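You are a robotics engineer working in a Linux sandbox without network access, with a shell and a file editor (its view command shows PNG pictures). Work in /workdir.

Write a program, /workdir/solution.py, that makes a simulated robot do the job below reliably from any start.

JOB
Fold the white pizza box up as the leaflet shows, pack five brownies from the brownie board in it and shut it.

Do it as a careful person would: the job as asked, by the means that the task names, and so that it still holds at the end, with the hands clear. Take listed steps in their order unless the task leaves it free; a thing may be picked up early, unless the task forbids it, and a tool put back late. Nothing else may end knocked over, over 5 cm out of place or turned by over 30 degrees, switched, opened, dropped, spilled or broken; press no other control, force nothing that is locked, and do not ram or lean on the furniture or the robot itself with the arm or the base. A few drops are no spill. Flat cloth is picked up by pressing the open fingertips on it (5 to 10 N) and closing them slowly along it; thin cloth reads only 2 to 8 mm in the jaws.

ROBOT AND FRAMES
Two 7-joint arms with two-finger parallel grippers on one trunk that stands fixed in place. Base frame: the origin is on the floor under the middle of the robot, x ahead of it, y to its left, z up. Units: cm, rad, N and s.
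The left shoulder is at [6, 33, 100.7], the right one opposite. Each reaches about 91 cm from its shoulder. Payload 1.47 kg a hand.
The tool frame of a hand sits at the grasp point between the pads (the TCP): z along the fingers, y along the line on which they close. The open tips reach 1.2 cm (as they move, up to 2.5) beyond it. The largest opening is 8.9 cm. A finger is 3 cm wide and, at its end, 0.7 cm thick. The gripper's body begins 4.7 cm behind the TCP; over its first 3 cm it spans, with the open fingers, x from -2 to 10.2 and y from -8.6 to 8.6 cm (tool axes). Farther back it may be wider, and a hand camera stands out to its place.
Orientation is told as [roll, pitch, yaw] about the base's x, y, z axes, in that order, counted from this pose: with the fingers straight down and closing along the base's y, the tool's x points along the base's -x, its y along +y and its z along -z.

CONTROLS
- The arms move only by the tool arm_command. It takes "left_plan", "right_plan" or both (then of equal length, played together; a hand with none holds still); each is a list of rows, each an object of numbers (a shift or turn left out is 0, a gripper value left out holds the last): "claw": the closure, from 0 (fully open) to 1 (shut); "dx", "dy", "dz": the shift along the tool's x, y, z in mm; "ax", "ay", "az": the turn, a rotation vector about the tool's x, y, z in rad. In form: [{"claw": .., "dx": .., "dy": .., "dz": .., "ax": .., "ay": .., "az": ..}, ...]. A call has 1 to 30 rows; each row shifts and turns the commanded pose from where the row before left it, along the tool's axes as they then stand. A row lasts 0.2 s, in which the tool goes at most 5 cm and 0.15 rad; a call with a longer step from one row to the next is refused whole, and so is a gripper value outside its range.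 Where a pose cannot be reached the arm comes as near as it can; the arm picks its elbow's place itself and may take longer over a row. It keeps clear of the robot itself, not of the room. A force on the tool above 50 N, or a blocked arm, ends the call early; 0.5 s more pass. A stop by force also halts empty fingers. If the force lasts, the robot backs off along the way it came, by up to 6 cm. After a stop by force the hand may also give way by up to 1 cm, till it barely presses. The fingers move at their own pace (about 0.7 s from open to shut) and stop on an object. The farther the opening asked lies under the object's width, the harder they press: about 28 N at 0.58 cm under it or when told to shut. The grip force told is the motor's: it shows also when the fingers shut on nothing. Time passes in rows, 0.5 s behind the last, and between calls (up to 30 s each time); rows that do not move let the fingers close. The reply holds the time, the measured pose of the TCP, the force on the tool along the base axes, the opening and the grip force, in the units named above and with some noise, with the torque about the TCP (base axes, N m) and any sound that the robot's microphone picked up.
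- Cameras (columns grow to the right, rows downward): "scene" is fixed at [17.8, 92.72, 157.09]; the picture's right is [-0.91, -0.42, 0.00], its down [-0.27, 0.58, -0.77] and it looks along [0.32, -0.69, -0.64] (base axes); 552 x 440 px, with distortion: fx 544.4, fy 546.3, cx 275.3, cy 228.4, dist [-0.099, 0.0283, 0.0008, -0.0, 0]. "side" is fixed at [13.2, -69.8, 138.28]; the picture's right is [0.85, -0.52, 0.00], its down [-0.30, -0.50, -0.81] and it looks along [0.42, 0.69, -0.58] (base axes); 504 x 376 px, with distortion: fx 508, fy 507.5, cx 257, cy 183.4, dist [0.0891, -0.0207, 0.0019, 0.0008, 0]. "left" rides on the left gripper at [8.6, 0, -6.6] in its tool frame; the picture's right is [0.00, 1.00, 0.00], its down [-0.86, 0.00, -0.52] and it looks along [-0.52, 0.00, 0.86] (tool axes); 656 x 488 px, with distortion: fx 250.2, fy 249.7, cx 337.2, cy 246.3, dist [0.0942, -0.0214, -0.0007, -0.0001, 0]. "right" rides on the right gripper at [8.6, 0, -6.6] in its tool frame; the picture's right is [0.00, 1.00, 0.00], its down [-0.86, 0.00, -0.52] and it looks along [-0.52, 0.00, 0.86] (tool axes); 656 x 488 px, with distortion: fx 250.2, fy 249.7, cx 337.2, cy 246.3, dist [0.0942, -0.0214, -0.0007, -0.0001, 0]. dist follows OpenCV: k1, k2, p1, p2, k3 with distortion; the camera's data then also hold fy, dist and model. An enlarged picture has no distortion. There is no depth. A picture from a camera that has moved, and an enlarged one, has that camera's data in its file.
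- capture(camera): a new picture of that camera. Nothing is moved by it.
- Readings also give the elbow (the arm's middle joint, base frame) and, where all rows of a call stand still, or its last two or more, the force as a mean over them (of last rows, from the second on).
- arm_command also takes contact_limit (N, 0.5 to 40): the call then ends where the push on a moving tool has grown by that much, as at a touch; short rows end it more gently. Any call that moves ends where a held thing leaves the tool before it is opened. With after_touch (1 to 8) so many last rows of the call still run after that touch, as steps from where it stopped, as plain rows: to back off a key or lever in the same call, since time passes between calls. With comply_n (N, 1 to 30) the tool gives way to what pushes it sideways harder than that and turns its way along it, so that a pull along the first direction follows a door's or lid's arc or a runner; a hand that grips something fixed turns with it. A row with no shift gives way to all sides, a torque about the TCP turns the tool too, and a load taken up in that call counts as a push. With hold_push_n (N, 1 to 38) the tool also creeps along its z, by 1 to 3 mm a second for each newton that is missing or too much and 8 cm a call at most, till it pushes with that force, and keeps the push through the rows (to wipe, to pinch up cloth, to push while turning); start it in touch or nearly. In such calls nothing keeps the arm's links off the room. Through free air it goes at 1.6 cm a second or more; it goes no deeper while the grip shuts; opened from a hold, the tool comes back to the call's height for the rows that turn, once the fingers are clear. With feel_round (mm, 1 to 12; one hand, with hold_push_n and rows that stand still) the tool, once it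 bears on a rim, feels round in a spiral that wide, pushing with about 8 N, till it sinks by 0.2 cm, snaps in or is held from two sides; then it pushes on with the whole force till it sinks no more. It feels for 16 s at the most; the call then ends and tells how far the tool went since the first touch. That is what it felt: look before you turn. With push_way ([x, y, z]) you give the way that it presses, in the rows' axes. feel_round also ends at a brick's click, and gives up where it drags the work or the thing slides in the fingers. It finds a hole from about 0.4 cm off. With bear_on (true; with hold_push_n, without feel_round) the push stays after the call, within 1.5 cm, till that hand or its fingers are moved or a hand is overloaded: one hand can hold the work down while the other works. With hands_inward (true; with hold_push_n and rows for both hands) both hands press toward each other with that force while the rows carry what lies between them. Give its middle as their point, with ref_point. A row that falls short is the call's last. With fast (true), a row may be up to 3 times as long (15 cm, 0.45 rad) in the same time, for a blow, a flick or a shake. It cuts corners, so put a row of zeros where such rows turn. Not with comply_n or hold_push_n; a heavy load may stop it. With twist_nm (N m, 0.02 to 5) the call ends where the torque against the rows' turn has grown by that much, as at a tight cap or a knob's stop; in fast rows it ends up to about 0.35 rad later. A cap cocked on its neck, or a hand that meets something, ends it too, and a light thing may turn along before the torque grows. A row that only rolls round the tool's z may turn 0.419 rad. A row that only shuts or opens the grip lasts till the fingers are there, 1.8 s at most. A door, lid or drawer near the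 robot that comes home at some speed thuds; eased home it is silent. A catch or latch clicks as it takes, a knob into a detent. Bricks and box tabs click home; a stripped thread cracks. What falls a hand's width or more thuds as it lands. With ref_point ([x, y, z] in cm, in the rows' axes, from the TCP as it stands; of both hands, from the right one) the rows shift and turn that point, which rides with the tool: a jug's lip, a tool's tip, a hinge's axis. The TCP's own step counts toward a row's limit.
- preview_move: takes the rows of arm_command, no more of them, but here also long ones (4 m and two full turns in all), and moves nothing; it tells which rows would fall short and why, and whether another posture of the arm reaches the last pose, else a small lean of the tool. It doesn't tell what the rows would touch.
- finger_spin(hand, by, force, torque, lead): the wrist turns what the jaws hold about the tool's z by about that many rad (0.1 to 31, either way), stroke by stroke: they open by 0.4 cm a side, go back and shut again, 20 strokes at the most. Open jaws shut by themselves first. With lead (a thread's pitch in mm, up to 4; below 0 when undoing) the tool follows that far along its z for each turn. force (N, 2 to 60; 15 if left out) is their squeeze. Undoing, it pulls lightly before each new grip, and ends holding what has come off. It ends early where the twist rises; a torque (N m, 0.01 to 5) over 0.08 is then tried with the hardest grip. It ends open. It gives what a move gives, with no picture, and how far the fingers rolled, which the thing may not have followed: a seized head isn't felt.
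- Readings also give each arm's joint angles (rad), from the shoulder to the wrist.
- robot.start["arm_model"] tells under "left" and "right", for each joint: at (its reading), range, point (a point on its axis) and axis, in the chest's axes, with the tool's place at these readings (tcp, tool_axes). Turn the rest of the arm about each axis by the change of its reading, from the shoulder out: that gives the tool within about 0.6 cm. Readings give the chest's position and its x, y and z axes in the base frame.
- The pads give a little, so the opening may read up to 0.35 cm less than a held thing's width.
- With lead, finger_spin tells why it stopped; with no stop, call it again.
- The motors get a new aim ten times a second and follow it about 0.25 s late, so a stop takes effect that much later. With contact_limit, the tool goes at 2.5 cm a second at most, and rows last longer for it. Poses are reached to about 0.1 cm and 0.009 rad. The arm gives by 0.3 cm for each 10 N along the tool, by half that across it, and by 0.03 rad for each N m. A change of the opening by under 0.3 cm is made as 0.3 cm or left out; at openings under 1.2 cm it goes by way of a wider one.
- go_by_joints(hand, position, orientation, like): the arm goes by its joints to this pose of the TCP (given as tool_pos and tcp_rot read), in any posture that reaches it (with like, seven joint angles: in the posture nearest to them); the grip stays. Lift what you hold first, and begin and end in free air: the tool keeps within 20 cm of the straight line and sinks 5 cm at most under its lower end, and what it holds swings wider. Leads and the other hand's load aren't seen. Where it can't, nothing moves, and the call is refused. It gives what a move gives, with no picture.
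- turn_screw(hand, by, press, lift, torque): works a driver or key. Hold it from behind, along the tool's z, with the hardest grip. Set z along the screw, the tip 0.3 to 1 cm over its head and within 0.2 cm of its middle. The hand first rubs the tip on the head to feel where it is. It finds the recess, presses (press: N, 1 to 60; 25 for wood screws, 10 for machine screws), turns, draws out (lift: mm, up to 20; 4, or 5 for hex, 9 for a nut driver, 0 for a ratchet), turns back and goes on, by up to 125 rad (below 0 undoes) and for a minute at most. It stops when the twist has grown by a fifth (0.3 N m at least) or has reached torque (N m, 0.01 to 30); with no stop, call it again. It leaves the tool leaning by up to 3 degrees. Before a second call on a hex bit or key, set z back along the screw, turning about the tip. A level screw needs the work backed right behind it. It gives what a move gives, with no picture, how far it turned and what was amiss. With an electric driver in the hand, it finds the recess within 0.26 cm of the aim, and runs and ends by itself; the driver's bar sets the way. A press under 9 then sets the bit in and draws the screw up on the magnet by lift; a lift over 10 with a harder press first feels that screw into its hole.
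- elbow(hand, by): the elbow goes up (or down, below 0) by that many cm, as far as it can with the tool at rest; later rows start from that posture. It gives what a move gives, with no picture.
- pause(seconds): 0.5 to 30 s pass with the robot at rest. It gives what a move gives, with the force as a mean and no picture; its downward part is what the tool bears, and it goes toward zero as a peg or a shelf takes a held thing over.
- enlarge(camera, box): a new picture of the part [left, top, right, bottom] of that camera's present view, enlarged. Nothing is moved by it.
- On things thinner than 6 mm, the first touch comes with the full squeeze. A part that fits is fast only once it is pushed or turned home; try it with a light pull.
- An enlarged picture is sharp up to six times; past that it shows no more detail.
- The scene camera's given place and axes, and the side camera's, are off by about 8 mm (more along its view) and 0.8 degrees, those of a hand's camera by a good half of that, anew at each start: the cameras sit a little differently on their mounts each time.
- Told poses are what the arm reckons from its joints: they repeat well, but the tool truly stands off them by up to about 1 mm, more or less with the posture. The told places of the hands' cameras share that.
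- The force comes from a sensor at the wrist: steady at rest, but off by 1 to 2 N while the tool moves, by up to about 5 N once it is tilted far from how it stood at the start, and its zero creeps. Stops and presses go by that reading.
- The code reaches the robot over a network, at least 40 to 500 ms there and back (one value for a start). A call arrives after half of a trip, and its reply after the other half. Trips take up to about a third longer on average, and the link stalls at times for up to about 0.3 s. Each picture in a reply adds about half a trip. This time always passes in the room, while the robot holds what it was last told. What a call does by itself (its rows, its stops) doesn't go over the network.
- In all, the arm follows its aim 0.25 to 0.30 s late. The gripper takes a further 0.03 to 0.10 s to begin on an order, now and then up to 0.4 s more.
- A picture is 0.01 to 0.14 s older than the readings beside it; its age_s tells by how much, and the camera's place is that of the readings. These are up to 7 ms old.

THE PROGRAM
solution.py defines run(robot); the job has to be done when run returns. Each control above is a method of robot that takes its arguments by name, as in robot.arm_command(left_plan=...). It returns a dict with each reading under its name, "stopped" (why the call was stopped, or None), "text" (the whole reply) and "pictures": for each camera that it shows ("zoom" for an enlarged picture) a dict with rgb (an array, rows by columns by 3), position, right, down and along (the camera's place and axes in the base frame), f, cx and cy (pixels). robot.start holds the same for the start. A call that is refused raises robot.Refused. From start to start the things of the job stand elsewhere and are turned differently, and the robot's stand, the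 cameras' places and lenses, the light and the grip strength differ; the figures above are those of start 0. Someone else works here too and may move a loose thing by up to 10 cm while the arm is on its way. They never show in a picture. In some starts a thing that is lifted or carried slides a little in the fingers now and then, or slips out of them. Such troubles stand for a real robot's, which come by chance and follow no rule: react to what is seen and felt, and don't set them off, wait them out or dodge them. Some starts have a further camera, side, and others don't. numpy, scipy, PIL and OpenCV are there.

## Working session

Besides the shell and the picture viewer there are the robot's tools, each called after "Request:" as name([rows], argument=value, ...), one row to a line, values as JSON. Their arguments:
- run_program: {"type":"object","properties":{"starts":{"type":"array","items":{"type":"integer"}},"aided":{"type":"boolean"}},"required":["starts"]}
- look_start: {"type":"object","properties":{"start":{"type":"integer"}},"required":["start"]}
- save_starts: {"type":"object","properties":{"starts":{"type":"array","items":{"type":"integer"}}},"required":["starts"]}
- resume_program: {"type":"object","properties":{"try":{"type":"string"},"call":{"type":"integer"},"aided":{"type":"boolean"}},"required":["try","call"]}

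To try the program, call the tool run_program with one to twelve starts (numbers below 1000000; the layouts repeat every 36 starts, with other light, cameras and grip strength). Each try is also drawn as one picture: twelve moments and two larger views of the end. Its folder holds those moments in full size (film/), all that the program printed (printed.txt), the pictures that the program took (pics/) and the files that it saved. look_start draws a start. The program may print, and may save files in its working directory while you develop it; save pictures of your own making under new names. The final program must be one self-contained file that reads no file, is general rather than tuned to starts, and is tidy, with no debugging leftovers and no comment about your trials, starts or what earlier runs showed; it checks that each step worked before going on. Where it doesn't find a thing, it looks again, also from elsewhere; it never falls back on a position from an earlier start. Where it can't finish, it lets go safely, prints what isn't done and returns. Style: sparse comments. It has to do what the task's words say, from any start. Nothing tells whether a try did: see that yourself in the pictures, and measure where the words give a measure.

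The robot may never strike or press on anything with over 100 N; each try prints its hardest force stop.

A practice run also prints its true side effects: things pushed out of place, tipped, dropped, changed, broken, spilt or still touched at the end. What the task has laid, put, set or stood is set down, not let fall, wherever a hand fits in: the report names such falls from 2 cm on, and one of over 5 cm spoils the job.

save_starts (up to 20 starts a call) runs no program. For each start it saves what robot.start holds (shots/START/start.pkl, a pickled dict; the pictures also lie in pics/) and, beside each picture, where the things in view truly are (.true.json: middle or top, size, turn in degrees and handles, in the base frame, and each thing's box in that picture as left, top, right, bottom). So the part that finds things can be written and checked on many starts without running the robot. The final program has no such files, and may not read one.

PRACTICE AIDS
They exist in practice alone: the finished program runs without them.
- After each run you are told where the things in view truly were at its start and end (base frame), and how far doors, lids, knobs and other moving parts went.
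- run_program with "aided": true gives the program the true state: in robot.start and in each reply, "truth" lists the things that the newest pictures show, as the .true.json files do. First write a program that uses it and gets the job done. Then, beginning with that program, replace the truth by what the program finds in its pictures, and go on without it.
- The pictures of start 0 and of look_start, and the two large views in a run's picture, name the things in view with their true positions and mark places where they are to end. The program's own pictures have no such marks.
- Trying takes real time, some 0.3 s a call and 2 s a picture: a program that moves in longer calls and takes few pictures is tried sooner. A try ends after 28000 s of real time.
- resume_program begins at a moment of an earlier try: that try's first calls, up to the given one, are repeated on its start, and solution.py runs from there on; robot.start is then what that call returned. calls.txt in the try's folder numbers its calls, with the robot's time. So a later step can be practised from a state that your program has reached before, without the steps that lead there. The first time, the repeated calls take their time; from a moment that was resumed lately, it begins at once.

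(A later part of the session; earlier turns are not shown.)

Request:
run_program(starts=[25,13,31], aided=true)

```text
start 25: the program ran to its end; ended at 40 s after 17 calls; force stops 0; side effects: none; picture: runs/058_start25/film.png
truly, at the start (base frame, cm): white pizza box middle [61.0, 0.5, 74.2], turned 38.0 degrees; brownie middle [68.0, -24.4, 76.1], turned -81.0 degrees; white pizza box inside top [60.9, 0.6, 74.3], turned 38.0 degrees; brownie middle [69.6, -31.5, 76.0], turned -74.0 degrees; brownie middle [59.7, -26.3, 76.1], turned -79.0 degrees; brownie middle [77.1, -26.0, 76.0], turned -77.0 degrees; brownie middle [61.4, -33.4, 76.0], turned -72.0 degrees; white pizza box left back ear middle [44.3, 3.0, 74.2], turned to 0.0 degrees (shut 90.0, open 0.0); white pizza box back wall middle [53.5, 10.2, 74.2], turned to 0.0 degrees (shut 90.0, open 0.0); white pizza box left lid wing middle [37.7, 13.2, 74.1], turned to 0.0 degrees (shut 90.0, open 0.0); white pizza box lid middle [46.3, 19.4, 74.2], turned to -0.0 degrees (shut 90.0, open 0.0); white pizza box left side middle [51.7, -6.7, 74.1], turned to 0.0 degrees (shut 90.0, open 0.0); white pizza box right back ear middle [62.8, 17.3, 74.2], turned to 0.0 degrees (shut 90.0, open 0.0); white pizza box right lid wing middle [54.6, 26.2, 74.2], turned to 0.0 degrees (shut 90.0, open 0.0); white pizza box lid flap middle [39.5, 28.3, 74.1], turned to 0.0 degrees (shut 90.0, open 0.0); white pizza box right side middle [70.2, 7.6, 74.2], turned to -0.0 degrees (shut 90.0, open 0.0)
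truly, at the end (base frame, cm): white pizza box middle [61.0, 0.5, 74.2], turned 38.0 degrees; brownie middle [68.0, -24.4, 76.1], turned -81.0 degrees; white pizza box inside top [60.9, 0.6, 74.3], turned 38.0 degrees; brownie middle [69.6, -31.5, 76.0], turned -74.0 degrees; brownie middle [59.7, -26.3, 76.1], turned -79.0 degrees; brownie middle [77.1, -26.0, 76.0], turned -77.0 degrees; brownie middle [61.4, -33.4, 76.0], turned -72.0 degrees; white pizza box wall top middle [70.2, -11.5, 74.2], turned to -0.0 degrees (shut 90.0, open 0.0); white pizza box front wall middle [68.4, -9.2, 74.2], turned to 0.0 degrees (shut 90.0, open 0.0); white pizza box inner wall middle [71.9, -13.7, 74.2], turned to -0.0 degrees (shut 90.0, open 0.0); white pizza box back wall middle [53.5, 10.2, 74.2], turned to -0.0 degrees (shut 90.0, open 0.0); white pizza box lid middle [46.3, 19.4, 74.2], turned to -0.0 degrees (shut 90.0, open 0.0); white pizza box right front ear middle [77.7, -2.1, 74.2], turned to -0.0 degrees (shut 90.0, open 0.0); white pizza box right back ear middle [62.8, 17.3, 74.2], turned to 0.0 degrees (shut 90.0, open 0.0); white pizza box right lid wing middle [54.6, 26.2, 74.2], turned to 0.0 degrees (shut 90.0, open 0.0); white pizza box left front ear middle [59.2, -16.4, 74.2], turned to -0.0 degrees (shut 90.0, open 0.0)
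truly, parts that move: white pizza box left back ear turns from 90 (shut) to 0 (open) degrees: 0 at the start, 0 to 0 on the way, 0 at the end; white pizza box back wall turns from 90 (shut) to 0 (open) degrees: 0 at the start, 0 to 0 on the way, -0 at the end; white pizza box left lid wing turns from 90 (shut) to 0 (open) degrees: 0 at the start, 0 to 0 on the way, 0 at the end; white pizza box lid turns from 90 (shut) to 0 (open) degrees: -0 at the start, -0 to -0 on the way, -0 at the end; white pizza box left side turns from 90 (shut) to 0 (open) degrees: 0 at the start, 0 to 0 on the way, 0 at the end; white pizza box right back ear turns from 90 (shut) to 0 (open) degrees: 0 at the start, 0 to 0 on the way, 0 at the end; white pizza box right lid wing turns from 90 (shut) to 0 (open) degrees: 0 at the start, 0 to 0 on the way, 0 at the end; white pizza box lid flap turns from 90 (shut) to 0 (open) degrees: 0 at the start, 0 to 0 on the way, 0 at the end
Stopped: a place could not be reached. Not done: find the flat box, lay it out, near side up, far side up, near front ear in, far front ear in, edge of the front up, front wall up and locked, make room for the lid, back ears in, flap up, near wing up, far wing up, back wall up, pack five brownies, shut the lid

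start 13: the program ran to its end; ended at 265 s after 147 calls; force stops 0; side effects: none; picture: runs/058_start13/film.png
truly, at the start (base frame, cm): white pizza box middle [64.8, -1.0, 74.2], turned -3.0 degrees; brownie middle [64.7, -25.4, 76.1], turned 71.0 degrees; white pizza box inside top [64.8, -0.8, 74.3], turned -3.0 degrees; brownie middle [79.5, -34.5, 76.0], turned 69.0 degrees; brownie middle [74.0, -24.7, 76.1], turned 73.0 degrees; brownie middle [71.5, -31.7, 76.0], turned 67.0 degrees; brownie middle [82.0, -27.5, 76.1], turned 76.0 degrees; white pizza box left side middle [53.1, -0.5, 74.2], turned to -0.0 degrees (shut 90.0, open 0.0); white pizza box left back ear middle [53.6, 11.7, 74.2], turned to 0.0 degrees (shut 90.0, open 0.0); white pizza box left front ear middle [52.5, -12.7, 74.2], turned to -0.0 degrees (shut 90.0, open 0.0); white pizza box inner wall middle [63.9, -19.0, 74.1], turned to -0.0 degrees (shut 90.0, open 0.0); white pizza box wall top middle [64.1, -16.1, 74.2], turned to -0.0 degrees (shut 90.0, open 0.0); brownie board middle [72.7, -28.2, 74.7], turned 71.0 degrees; white pizza box left lid wing middle [55.2, 23.7, 74.2], turned to 0.0 degrees (shut 90.0, open 0.0); white pizza box back wall middle [65.3, 11.2, 74.2], turned to 0.0 degrees (shut 90.0, open 0.0); white pizza box front wall middle [64.2, -13.2, 74.2], turned to 0.0 degrees (shut 90.0, open 0.0)
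truly, at the end (base frame, cm): white pizza box middle [54.8, 14.3, 74.2], turned 0.0 degrees; brownie middle [64.7, -24.9, 75.9], turned 70.0 degrees; white pizza box inside top [54.8, 14.5, 74.3], turned 0.0 degrees; brownie middle [79.4, -34.1, 75.9], turned 68.0 degrees; brownie middle [74.0, -24.3, 75.9], turned 73.0 degrees; brownie middle [71.4, -31.2, 75.9], turned 66.0 degrees; brownie middle [81.9, -27.2, 75.9], turned 75.0 degrees; white pizza box inner wall middle [54.7, 2.9, 81.1], turned to 17.8 degrees (shut 90.0, open 0.0); white pizza box wall top middle [54.7, 1.6, 78.6], turned to 48.6 degrees (shut 90.0, open 0.0); white pizza box right front ear middle [61.5, 4.8, 77.2], turned to 85.9 degrees (shut 90.0, open 0.0); white pizza box right back ear middle [64.4, 26.5, 76.7], turned to -0.6 degrees (shut 90.0, open 0.0); white pizza box front wall middle [54.7, 3.1, 76.2], turned to 52.6 degrees (shut 90.0, open 0.0); white pizza box back wall middle [54.8, 26.5, 74.2], turned to -0.0 degrees (shut 90.0, open 0.0); white pizza box right side middle [64.4, 14.3, 76.7], turned to 80.1 degrees (shut 90.0, open 0.0); white pizza box left front ear middle [48.1, 4.8, 77.1], turned to 86.3 degrees (shut 90.0, open 0.0); white pizza box left back ear middle [45.2, 26.5, 76.7], turned to -0.5 degrees (shut 90.0, open 0.0)
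truly, parts that move: white pizza box left side turns from 90 (shut) to 0 (open) degrees: -0 at the start, -2.3 to 141.4 on the way, 81.4 at the end; white pizza box left back ear turns from 90 (shut) to 0 (open) degrees: 0 at the start, -14.2 to 0 on the way, -0.5 at the end; white pizza box left front ear turns from 90 (shut) to 0 (open) degrees: -0 at the start, -14.2 to 149.9 on the way, 86.3 at the end; white pizza box inner wall turns from 90 (shut) to 0 (open) degrees: -0 at the start, -0.3 to 37.2 on the way, 17.8 at the end; white pizza box wall top turns from 90 (shut) to 0 (open) degrees: -0 at the start, -0 to 90 on the way, 48.6 at the end; white pizza box left lid wing turns from 90 (shut) to 0 (open) degrees: 0 at the start, 0 to 0.1 on the way, 0.1 at the end; white pizza box back wall turns from 90 (shut) to 0 (open) degrees: 0 at the start, -2.1 to 0 on the way, -0 at the end; white pizza box front wall turns from 90 (shut) to 0 (open) degrees: 0 at the start, -0.1 to 91.5 on the way, 52.6 at the end
lock the front wall: the inner wall does not come up to the front wall
Stopped: could not lock the front wall. Not done: front wall up and locked, make room for the lid, back ears in, flap up, near wing up, far wing up, back wall up, pack five brownies, shut the lid

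start 31: the program ran to its end; ended at 57 s after 40 calls; force stops 0; side effects: none; picture: runs/058_start31/film.png
truly, at the start (base frame, cm): white pizza box middle [46.2, 9.4, 74.1], turned -25.0 degrees; brownie middle [61.0, -28.1, 75.9], turned -98.0 degrees; white pizza box inside top [46.3, 9.5, 74.3], turned -25.0 degrees; brownie middle [44.7, -21.9, 75.9], turned -101.0 degrees; brownie middle [52.0, -30.5, 75.9], turned -96.0 degrees; brownie middle [43.6, -29.2, 75.9], turned -93.0 degrees; brownie middle [53.1, -23.2, 75.9], turned -102.0 degrees; brownie board middle [52.6, -26.8, 74.5], turned -98.0 degrees; white pizza box front wall middle [41.2, -1.8, 74.1], turned to -0.0 degrees (shut 90.0, open 0.0); white pizza box left front ear middle [30.5, 3.1, 74.1], turned to -0.0 degrees (shut 90.0, open 0.0); white pizza box left side middle [35.6, 14.2, 74.1], turned to 0.0 degrees (shut 90.0, open 0.0); white pizza box wall top middle [40.0, -4.4, 74.1], turned to -0.0 degrees (shut 90.0, open 0.0); white pizza box inner wall middle [38.8, -7.0, 74.1], turned to 0.0 degrees (shut 90.0, open 0.0); white pizza box right front ear middle [51.8, -6.6, 74.1], turned to -0.0 degrees (shut 90.0, open 0.0); white pizza box right side middle [56.9, 4.5, 74.1], turned to 0.0 degrees (shut 90.0, open 0.0); white pizza box back wall middle [51.3, 20.5, 74.1], turned to -0.0 degrees (shut 90.0, open 0.0)
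truly, at the end (base frame, cm): white pizza box middle [49.5, 10.3, 74.1], turned -9.0 degrees; brownie middle [61.0, -28.1, 75.9], turned -98.0 degrees; white pizza box inside top [49.5, 10.5, 74.3], turned -9.0 degrees; brownie middle [44.7, -21.9, 75.9], turned -101.0 degrees; brownie middle [52.0, -30.5, 75.9], turned -96.0 degrees; brownie middle [43.6, -29.2, 75.9], turned -93.0 degrees; brownie middle [53.1, -23.2, 75.9], turned -102.0 degrees; white pizza box wall top middle [47.2, -4.6, 74.2], turned to -0.0 degrees (shut 90.0, open 0.0); white pizza box front wall middle [47.6, -1.8, 74.2], turned to 0.0 degrees (shut 90.0, open 0.0); white pizza box back wall middle [51.3, 22.4, 74.1], turned to -0.0 degrees (shut 90.0, open 0.0); white pizza box inner wall middle [46.8, -7.5, 74.2], turned to -0.0 degrees (shut 90.0, open 0.0); white pizza box right front ear middle [59.2, -3.6, 74.2], turned to 0.0 degrees (shut 90.0, open 0.0); white pizza box lid middle [53.1, 34.0, 74.1], turned to -0.0 degrees (shut 90.0, open 0.0); white pizza box right back ear middle [62.9, 20.6, 74.2], turned to 0.0 degrees (shut 90.0, open 0.0); white pizza box right lid wing middle [63.7, 32.7, 74.2], turned to 0.1 degrees (shut 90.0, open 0.0); white pizza box left lid wing middle [42.5, 35.9, 74.2], turned to 0.1 degrees (shut 90.0, open 0.0)
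truly, parts that move: white pizza box front wall turns from 90 (shut) to 0 (open) degrees: -0 at the start, -0 to -0 on the way, 0 at the end; white pizza box left front ear turns from 90 (shut) to 0 (open) degrees: -0 at the start, -0 to -0 on the way, 0 at the end; white pizza box left side turns from 90 (shut) to 0 (open) degrees: 0 at the start, 0 to 0 on the way, 0 at the end; white pizza box wall top turns from 90 (shut) to 0 (open) degrees: -0 at the start, -0 to -0 on the way, -0 at the end; white pizza box inner wall turns from 90 (shut) to 0 (open) degrees: 0 at the start, 0 to 0 on the way, -0 at the end; white pizza box right front ear turns from 90 (shut) to 0 (open) degrees: -0 at the start, -0 to -0 on the way, 0 at the end; white pizza box right side turns from 90 (shut) to 0 (open) degrees: 0 at the start, 0 to 0 on the way, 0 at the end; white pizza box back wall turns from 90 (shut) to 0 (open) degrees: -0 at the start, -0 to -0 on the way, -0 at the end
Stopped: could not move the box to a free place. Not done: lay it out, near side up, far side up, near front ear in, far front ear in, edge of the front up, front wall up and locked, make room for the lid, back ears in, flap up, near wing up, far wing up, back wall up, pack five brownies, shut the lid
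```

```bash
cd /workdir; ./S 058 '^==|LOOK|PRINT|MOVED|CHEAT|Error'
```

```text
#### runs/058_start13
== 0 find the flat box call 0 robot 0s real 0s
  LOOK True 225/253 0.2s at [64.71 -1.05 74.09] -2.5 true ([64.8, -1.0, 74.2], -3.0) 
== 1 lay it out call 14 robot 21s real 26s
   BOX MOVED [64.8, -1.0, 74.2] -3.0 -> [58.2, 8.0, 74.1] 0.0
  LOOK True 187/231 0.3s at [57.99  8.19 74.04] 0.4 true ([58.0, 8.1, 74.2], 0.0) 
== 2 near side up call 20 robot 32s real 42s
  LOOK True 205/226 0.8s at [57.37  7.51 74.04] -0.4 true ([57.4, 7.5, 74.2], 0.0) ns=81
== 3 far side up call 35 robot 63s real 82s
  LOOK True 176/191 0.9s at [56.76  6.93 74.04] 0.6 true ([56.8, 6.9, 74.1], 1.0) fs=79 ns=81
== 4 near front ear in call 52 robot 94s real 126s
  LOOK True 175/181 1.0s at [56.89  6.92 74.04] 0.7 true ([56.9, 6.9, 74.2], 1.0) fs=79 nfe=86 ns=81
== 5 far front ear in call 63 robot 119s real 160s
  LOOK True 183/190 0.9s at [57.01  7.07 74.04] 0.4 true ([57.0, 7.1, 74.2], 0.0) ffe=85 fs=79 nfe=86 ns=81
== 6 edge of the front up call 74 robot 141s real 191s
  LOOK True 180/187 0.5s at [56.42  7.79 74.04] 0.4 true ([56.4, 7.7, 74.2], 0.0) ffe=85 fs=79 iw=6 nfe=86 ns=81 wt=-2
  LOOK True 180/188 0.5s at [55.9   8.43 74.04] 0.4 true ([55.9, 8.4, 74.2], 0.0) ffe=85 fs=79 iw=8 nfe=86 ns=81 wt=-1
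  LOOK True 179/187 0.6s at [55.46  9.21 74.04] 0.3 true ([55.5, 9.2, 74.2], 0.0) ffe=85 fs=79 iw=11 nfe=85 ns=81 wt=2
== 7 front wall up and locked call 119 robot 212s real 274s
   BOX MOVED [55.6, 8.9, 74.2] 1.0 -> [56.0, 11.2, 74.3] -2.0
PRINT lock the front wall: the inner wall does not come up to the front wall
   BOX MOVED [56.3, 12.1, 74.1] 1.0 -> [54.8, 14.3, 74.2] 0.0
  LOOK True 178/246 2.0s at [54.61 14.33 74.04] -0.2 true ([54.8, 14.3, 74.2], 0.0) ffe=84 fs=79 fw=0!53 iw=10!18 nfe=83!86 ns=81 wt=1!49
PRINT Stopped: could not lock the front wall. Not done: front wall up and locked, make room for the lid, back ears in, flap up, near wing up, far wing up, back wall up, pack five brownies, shut the lid
== end call 147 robot 265s real 348s
#### runs/058_start25
== 0 find the flat box call 0 robot 0s real 0s
PRINT Stopped: a place could not be reached. Not done: find the flat box, lay it out, near side up, far side up, near front ear in, far front ear in, edge of the front up, front wall up and locked, make room fo
== end call 17 robot 40s real 39s
#### runs/058_start31
== 0 find the flat box call 0 robot 0s real 0s
  LOOK True 233/251 0.3s at [46.28  9.29 73.8 ] -24.4 true ([46.2, 9.4, 74.2], -25.0) 
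== 1 lay it out call 14 robot 21s real 26s
   BOX MOVED [46.2, 9.4, 74.2] -25.0 -> [48.5, 10.2, 74.1] -14.0
  LOOK True 243/255 0.7s at [48.51 10.19 74.07] -13.7 true ([48.5, 10.2, 74.2], -14.0) 
  LOOK True 245/258 0.7s at [49.18 10.23 74.07] -10.8 true ([49.1, 10.3, 74.2], -11.0) 
  LOOK True 243/255 0.7s at [49.34 10.28 74.07] -9.5 true ([49.3, 10.3, 74.2], -10.0) 
  LOOK True 244/255 0.7s at [49.51 10.27 74.07] -8.6 true ([49.5, 10.3, 74.1], -9.0) 
PRINT Stopped: could not move the box to a free place. Not done: lay it out, near side up, far side up, near front ear in, far front ear in, edge of the front up, front wall up and locked, make room for the lid
== end call 40 robot 57s real 73s
```

```bash
cd /workdir && wc -l src/*.py && ls
```

```text
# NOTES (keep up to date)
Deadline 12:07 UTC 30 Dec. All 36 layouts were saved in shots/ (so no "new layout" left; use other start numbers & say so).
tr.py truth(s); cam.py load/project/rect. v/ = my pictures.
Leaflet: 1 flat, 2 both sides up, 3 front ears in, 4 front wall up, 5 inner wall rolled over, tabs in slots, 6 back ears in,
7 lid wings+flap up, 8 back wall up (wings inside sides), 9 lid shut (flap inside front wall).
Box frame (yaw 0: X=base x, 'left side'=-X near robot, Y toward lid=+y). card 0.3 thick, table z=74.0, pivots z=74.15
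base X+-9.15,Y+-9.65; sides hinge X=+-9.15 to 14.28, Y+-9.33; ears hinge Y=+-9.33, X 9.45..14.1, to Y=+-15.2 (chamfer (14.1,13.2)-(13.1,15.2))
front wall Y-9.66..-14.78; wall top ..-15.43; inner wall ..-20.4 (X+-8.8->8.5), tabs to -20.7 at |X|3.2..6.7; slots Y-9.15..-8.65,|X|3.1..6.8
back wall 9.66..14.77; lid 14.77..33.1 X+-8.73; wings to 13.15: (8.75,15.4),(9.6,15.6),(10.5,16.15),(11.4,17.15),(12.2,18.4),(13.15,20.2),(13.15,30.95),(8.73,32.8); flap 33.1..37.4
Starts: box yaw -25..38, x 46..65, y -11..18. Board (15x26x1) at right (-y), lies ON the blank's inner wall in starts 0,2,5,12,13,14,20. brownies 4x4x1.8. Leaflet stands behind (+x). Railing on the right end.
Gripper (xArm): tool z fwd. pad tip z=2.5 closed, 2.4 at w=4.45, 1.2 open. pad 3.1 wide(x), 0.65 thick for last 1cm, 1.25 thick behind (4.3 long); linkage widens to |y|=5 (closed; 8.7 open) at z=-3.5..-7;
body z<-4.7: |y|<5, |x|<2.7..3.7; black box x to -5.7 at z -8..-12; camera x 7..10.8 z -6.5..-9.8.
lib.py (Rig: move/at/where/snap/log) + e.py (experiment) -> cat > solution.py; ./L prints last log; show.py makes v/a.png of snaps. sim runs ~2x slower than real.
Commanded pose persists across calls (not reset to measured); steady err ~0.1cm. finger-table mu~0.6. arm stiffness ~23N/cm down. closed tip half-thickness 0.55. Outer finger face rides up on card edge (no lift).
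Joint 7 limit: yaw (rz(yaw)@R0) must be in ~[30,330] right, ~[-40,300] left (unwrapped, positive!); yaw180: camera to +x; yaw 90: camera to -y; yaw 270: camera to +y.
  155 src/arms.py
   29 src/cake.py
  106 src/dbg.py
  256 src/eyes.py
  163 src/geo.py
  569 src/job.py
   49 src/table.py
 1327 total
B
L
M
S
T
__pycache__
cam.py
e.py
e_close.py
e_keep.py
fitk.py
lib.py
mock.py
ops.py
pics
runs
shots
show.py
solution.py
src
start0
t1.py
t_find.py
t_res.py
t_tab.py
top.py
tr.py
v
```

```bash
cd /workdir && cat src/geo.py src/arms.py
```

```text
"""Fold the pizza box, pack five brownies in it and shut it."""
import re
from typing import NamedTuple

import cv2
import numpy as np
from scipy import ndimage
from scipy.spatial.transform import Rotation

HANDS = ('left', 'right')
EX, EY, UP = np.eye(3)
FINGERS_DOWN = np.diag([-1.0, 1.0, -1.0])
FULL_OPEN = 8.9
TIP = np.array([0, 0, 2.5])
PAD = 1.45
CARD = 0.3
BROWNIE = np.array([4.0, 4.0, 1.8])
USUAL_TABLE = 74.0


class Trouble(Exception):
    """A step went wrong and may be tried again."""


class GiveUp(Exception):
    """The job can't be finished."""


def vec(*values):
    return np.array(values, float)


def sin(degrees):
    return np.sin(np.radians(degrees))


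def cos(degrees):
    return np.cos(np.radians(degrees))


def unit(v):
    return v / np.linalg.norm(v, axis=-1, keepdims=True)


def spin(rotation_vector):
    return Rotation.from_rotvec(rotation_vector).as_matrix()


def turn(axis, degrees):
    return spin(unit(axis) * np.radians(degrees))


def tool(yaw, toward=EY, lean=0.0):
    """Tool axes: fingers down, turned by yaw, the wrist then leant over toward a side."""
    return turn(np.cross(UP, toward), lean) @ turn(UP, yaw) @ FINGERS_DOWN


def tip_reach(width):
    return TIP[2] + 1.13 * (np.sqrt(30.25 - (width / 2 - 1) ** 2) - 5.41)


def narrow_side(axes, way, width=0.0):
    """The point on the narrow side of the fingertips that faces a way."""
    return vec(PAD * np.sign(axes[:, 0] @ way), 0, tip_reach(width))


class Aim(NamedTuple):
    """Where a point of the tool is to be, and with what force it is to push there."""
    place: np.ndarray
    axes: np.ndarray
    width: float
    push: np.ndarray
    point: np.ndarray


class Frame:
    """A level frame on the table."""

    def __init__(self, origin, yaw=0.0):
        self.origin, self.yaw, self.axes = np.array(origin, float), yaw, turn(UP, yaw)

    def world(self, points):
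        return self.origin + np.asarray(points, float) @ self.axes.T

    def local(self, points):
        return (np.asarray(points, float) - self.origin) @ self.axes

    def aim(self, place, axes, width=None, push=(0, 0, 0), point=TIP):
        return Aim(self.world(place), self.axes @ axes, width, self.axes @ push, np.asarray(point, float))


# The blank, from the middle of its base: X across it, Y toward the lid.
SIDE_X, WALL_Y, EAR_Y, WALL_HIGH = 9.15, 9.66, 9.33, 5.12
LID_X, LID_Y, FLAP_Y, FRONT_END = 8.73, 14.77, 33.1, -20.4
WING_HIGH, FLAP_HIGH = 4.42, 4.3


def blank_panels():
    """name: (parent, point on the crease, way out from the crease, outline)"""
    def both(half):
        return half + [(-x, y) for x, y in half[::-1]]

    panels = {
        'base': (None, None, None, both([(SIDE_X, -WALL_Y), (SIDE_X, WALL_Y)])),
        'front wall': ('base', (0, -WALL_Y), -EY, both([(9.25, -14.78), (9.25, -WALL_Y)])),
        'wall top': ('front wall', (0, -14.78), -EY, both([(8.9, -15.43), (8.9, -14.78)])),
        'inner wall': ('wall top', (0, -15.43), -EY, both([(8.6, FRONT_END), (8.9, -15.43)])),
        'back wall': ('base', (0, WALL_Y), EY, both([(9.25, WALL_Y), (9.25, LID_Y)])),
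        'lid': ('back wall', (0, LID_Y), EY, both([(8.8, LID_Y), (8.8, FLAP_Y)])),
        'flap': ('lid', (0, FLAP_Y), EY, both([(8.3, FLAP_Y), (7.1, FLAP_Y + FLAP_HIGH)])),
    }
    ear = [(9.45, EAR_Y), (14.1, EAR_Y), (14.1, 13.25), (13.1, 15.27), (9.45, 15.27)]
    side = [(SIDE_X, -EAR_Y), (14.28, -EAR_Y), (14.28, EAR_Y), (SIDE_X, EAR_Y)]
    wing = [(LID_X, 15.4), (9.6, 15.6), (10.5, 16.15), (11.4, 17.15), (12.15, 18.4), (13.05, 20.1),
            (13.05, 30.8), (LID_X, 32.47)]
    tab = [(3.2, -20.7), (6.7, -20.7), (6.7, FRONT_END), (3.2, FRONT_END)]
    for s, word in ((-1, 'near'), (1, 'far')):
        panels[f'{word} side'] = ('base', (s * SIDE_X, 0), s * EX, np.multiply(side, (s, 1)))
        panels[f'{word} front ear'] = (f'{word} side', (0, -EAR_Y), -EY, np.multiply(ear, (s, -1)))
        panels[f'{word} back ear'] = (f'{word} side', (0, EAR_Y), EY, np.multiply(ear, (s, 1)))
        panels[f'{word} wing'] = ('lid', (s * LID_X, 0), s * EX, np.multiply(wing, (s, 1)))
        panels[f'{word} tab'] = ('inner wall', None, None, np.multiply(tab, (s, 1)))
    return panels


class Panel:
    def __init__(self, parent, crease, out, outline):
        self.parent, self.out = parent, out
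        self.crease = None if crease is None else vec(*crease, CARD / 2)
        self.corners = np.array([(x, y, CARD / 2) for x, y in outline])
        ends = np.roll(self.corners, -1, 0)
        normals = np.cross(unit(ends - self.corners), UP)
        normals *= np.sign(((self.corners - self.corners.mean(0)) * normals).sum(1))[:, None]
        self.normals, self.bounds = normals, (normals * self.corners).sum(1)
        rim = [(a + (b - a) * (k + 0.5) / n, normal)
               for a, b, normal in zip(self.corners, ends, normals)
               for n in [int(np.linalg.norm(b - a) / 0.9)] for k in range(n)]
        self.rim, self.rim_out = map(np.array, zip(*rim))

    def covers(self, points):
        return (points @ self.normals.T <= self.bounds + 1e-6).all(-1)


PANELS = {name: Panel(*spec) for name, spec in blank_panels().items()}
CREASES = [name for name, panel in PANELS.items() if panel.crease is not None]
SIDE_NAME = {-1: 'near', 1: 'far'}


def lineage(name):
    return [] if name is None else [name] + lineage(PANELS[name].parent)


def folded(frame, angles):
    """Rotation and shift that take each panel from the flat blank into the base frame."""
    placed = {None: (frame.axes, frame.origin)}
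    for name, panel in PANELS.items():
        axes, shift = placed[panel.parent]
        if panel.crease is not None:
            fold = turn(np.cross(panel.out, UP), angles[name])
            axes, shift = axes @ fold, shift + axes @ (panel.crease - fold @ panel.crease)
        placed[name] = axes, shift
    del placed[None]
    return placed


def to_state(place, axes):
    """A pose as six numbers: the place, the tilt about x and y, and the yaw."""
    side = np.cross(-UP, axes[:, 2])
    tilt = side / max(np.linalg.norm(side), 1e-9) * np.arccos(np.clip(-axes[2, 2], -1, 1))
    level = spin(-tilt) @ axes @ FINGERS_DOWN
    return vec(*place, *tilt[:2], (np.arctan2(level[1, 0], level[0, 0]) + np.pi / 4) % (2 * np.pi) - np.pi / 4)


def state_axes(state):
    return spin(vec(*state[3:5], 0)) @ spin(state[5] * UP) @ FINGERS_DOWN


def row_between(start, end):
    axes = state_axes(start)
    shift = 10 * (end[:3] - start[:3]) @ axes
    twist = Rotation.from_matrix(axes.T @ state_axes(end)).as_rotvec()
    return dict(zip(('dx', 'dy', 'dz', 'ax', 'ay', 'az'), map(float, np.r_[shift.round(4), twist.round(6)])))


class Arms:
    """Takes the hands through aims, allowing for how the arms give under a push."""
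    JOINT_GIVE = vec(0.68, 0.56, 1.64, 1.5, 2.1, 1.5, 2.8) * 1e-3
    MOST_GIVE = 2.9

    def __init__(self, robot):
        self.robot, self.reading, self.model = robot, robot.start, robot.start['arm_model']
        self.shoulder = {h: np.add(self.model[h]['point'][0], robot.start['chest position']) for h in HANDS}
        self.bias = {h: np.zeros(3) for h in HANDS}
        self.zero = {h: np.zeros(3) for h in HANDS}
        self.state = {h: self.measured(h) for h in HANDS}
        self.clicked = self.lost = False

    def pose(self, hand):
        axes = Rotation.from_euler('xyz', self.reading[hand + '_tcp_rot']).as_matrix() @ FINGERS_DOWN
        return np.array(self.reading[hand + '_tool_pos'], float), axes

    def where(self, hand, point=TIP):
        place, axes = self.pose(hand)
        return place + axes @ point

    def force(self, hand):
        return self.reading[hand + '_force'] - self.zero[hand]

    def width(self, hand):
        return self.reading[hand + '_width']

    def bearing(self, hand, place):
        return np.arctan2(*(place - self.shoulder[hand])[1::-1])

    def measured(self, hand):
        """The present state, its yaw counted within the last joint's one turn."""
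        state = to_state(*self.pose(hand))
        roll = self.reading[hand + '_joint angles'][6] * (1 if hand == 'left' else -1)
        state[5] += 2 * np.pi * np.round((self.bearing(hand, state[:3]) + np.pi + roll - state[5]) / (2 * np.pi))
        return state

    def stretch(self, hand, aim):
        """The part of its full length that the arm needs for an aim."""
        points = np.array(self.model[hand]['point'])
        full = np.linalg.norm(points[3] - points[0]) + np.linalg.norm(points[4] - points[3])
        wrist = (self.model[hand]['tcp'] - points[4]) @ np.array(self.model[hand]['tool_axes']).T
        way = (aim.place - self.shoulder[hand]) @ aim.axes - aim.point
        return np.hypot(np.linalg.norm(way[:2]) - np.linalg.norm(wrist[:2]), way[2] - abs(wrist[2])) / full

    def jacobian(self, hand):
        model, axes, shift, joints = self.model[hand], np.eye(3), np.zeros(3), []
        for axis, point, then, now in zip(model['axis'], model['point'], model['at'],
                                          self.reading[hand + '_joint angles']):
            axis, point = axes @ unit(np.array(axis)), axes @ point + shift
            joints.append((axis, point))
            rotation = spin(axis * (now - then))
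            axes, shift = rotation @ axes, rotation @ (shift - point) + point
        tcp = axes @ model['tcp'] + shift
        return np.array([np.r_[np.cross(axis, tcp - point) / 100, axis] for axis, point in joints]).T

    def goal(self, hand, aim):
        lever, along = aim.axes @ aim.point, aim.axes[:, 2] * (aim.axes[:, 2] @ aim.push)
        moment, jacobian = np.cross(lever / 100, aim.push), self.jacobian(hand)
        give = jacobian @ (self.JOINT_GIVE * (np.r_[aim.push, moment] @ jacobian))
        give = np.r_[100 * give[:3] + 0.034 * along + 0.0125 * (aim.push - along), give[3:] + 0.019 * moment]
        give /= max(1, np.linalg.norm(give[:3]) / self.MOST_GIVE)
        state = to_state(aim.place - lever + give[:3] + self.bias[hand], spin(give[3:]) @ aim.axes)
        state[5] = np.clip(state[5], *(self.bearing(hand, state[:3]) + np.radians([9, 351])))
        return state

    def move(self, step=4.5, rest=0, touch=None, trim=False, **plans):
        """Play each hand's aims, leg by leg together. True if it ended at a touch.

        With trim, the hands must end in free air: their place error and force zero are taken there."""
        plans = {h: plan if isinstance(plan, list) else [plan] for h, plan in plans.items()}
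        legs = [{h: plan[min(k, len(plan) - 1)] for h, plan in plans.items()}
                for k in range(max(map(len, plans.values())))]
        legs = [{h: (self.goal(h, aim), aim.width) for h, aim in leg.items()} for leg in legs]
        others = {h: (self.state[h], None) for h in HANDS if h not in plans}
        for _ in range(3):
            why, done = self.play(legs, step, rest + trim, touch)
            if why in (None, 'touch'):
                break
            if why != 'interrupted':
                raise Trouble(why)
            legs = [{**others, **leg} for leg in legs[done:]]
        else:
            raise Trouble('a place could not be reached')
        for hand in plans if trim and not why else ():
            self.bias[hand] = np.clip(self.state[hand][:3] - self.pose(hand)[0], -0.5, 0.5)
            self.zero[hand] = np.array(self.reading[hand + '_force'])
        return why == 'touch'

    def play(self, legs, step, rest, touch):
        """Returns why the rows ended early, if they did, and how many legs were done."""
        path, rows, owner = {h: [self.state[h]] for h in legs[0]}, {h: [] for h in legs[0]}, []
        for index, leg in enumerate(legs):
            gaps = [goal - path[h][-1] for h, (goal, _) in leg.items()]
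            count = int(np.ceil(max(max(np.linalg.norm(g[:3]) / step, np.linalg.norm(g[3:]) / 0.136, 0.1) for g in gaps)))
            extra = rest if index == len(legs) - 1 else 0
            owner += [index] * (count + extra)
            for hand, (goal, width) in leg.items():
                states = list(np.linspace(path[hand][-1], goal, count + 1)) + [goal] * extra
                added = [row_between(a, b) for a, b in zip(states, states[1:])]
                if width is not None:
                    added[0]['claw'] = float(np.clip(1 - width / FULL_OPEN, 0, 1))
                path[hand] += states[1:]
                rows[hand] += added
        limit = {'contact_limit': touch} if touch else {}
        for first in range(0, len(owner), 30):
            last = min(first + 30, len(owner))
            self.reading = self.robot.arm_command(**{h + '_plan': r[first:last] for h, r in rows.items()}, **limit)
            stopped, text = self.reading['stopped'], self.reading['text']
            self.clicked |= bool(re.search(r'heard:.*click', text))
            if stopped and "row's line" in stopped:
                for hand, states in path.items():
                    fine = np.concatenate([np.linspace(a, b, 100) for a, b in zip(states[first:last], states[first + 1:])])
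                    self.state[hand] = fine[np.linalg.norm(fine[:, :3] - self.measured(hand)[:3] - self.bias[hand], axis=1).argmin()]
                return 'touch', 0
            if stopped:
                self.lost |= 'left the tool' in stopped
                self.state = {h: self.measured(h) for h in HANDS}
                row = re.search(r'row (\d+)', stopped)
                done = owner[min(first + (int(row[1]) if row else 1), last) - 1]
                return 'interrupted' if 'left the tool' in stopped else stopped.split(';')[0], done
            short = re.findall(r'(left|right) hand out of reach', text)
            for hand in path:
                self.state[hand] = self.measured(hand) if hand in short else path[hand][last]
            if short:
                return 'interrupted', owner[last - 1]
        return None, len(legs)

    def here(self, hand, shift=(0, 0, 0), width=None):
        """An aim near the present pose, without a push."""
        return Aim(self.where(hand) + shift, self.pose(hand)[1], width, np.zeros(3), TIP)

    def wait(self, seconds):
        self.reading = self.robot.pause(seconds=seconds)
```

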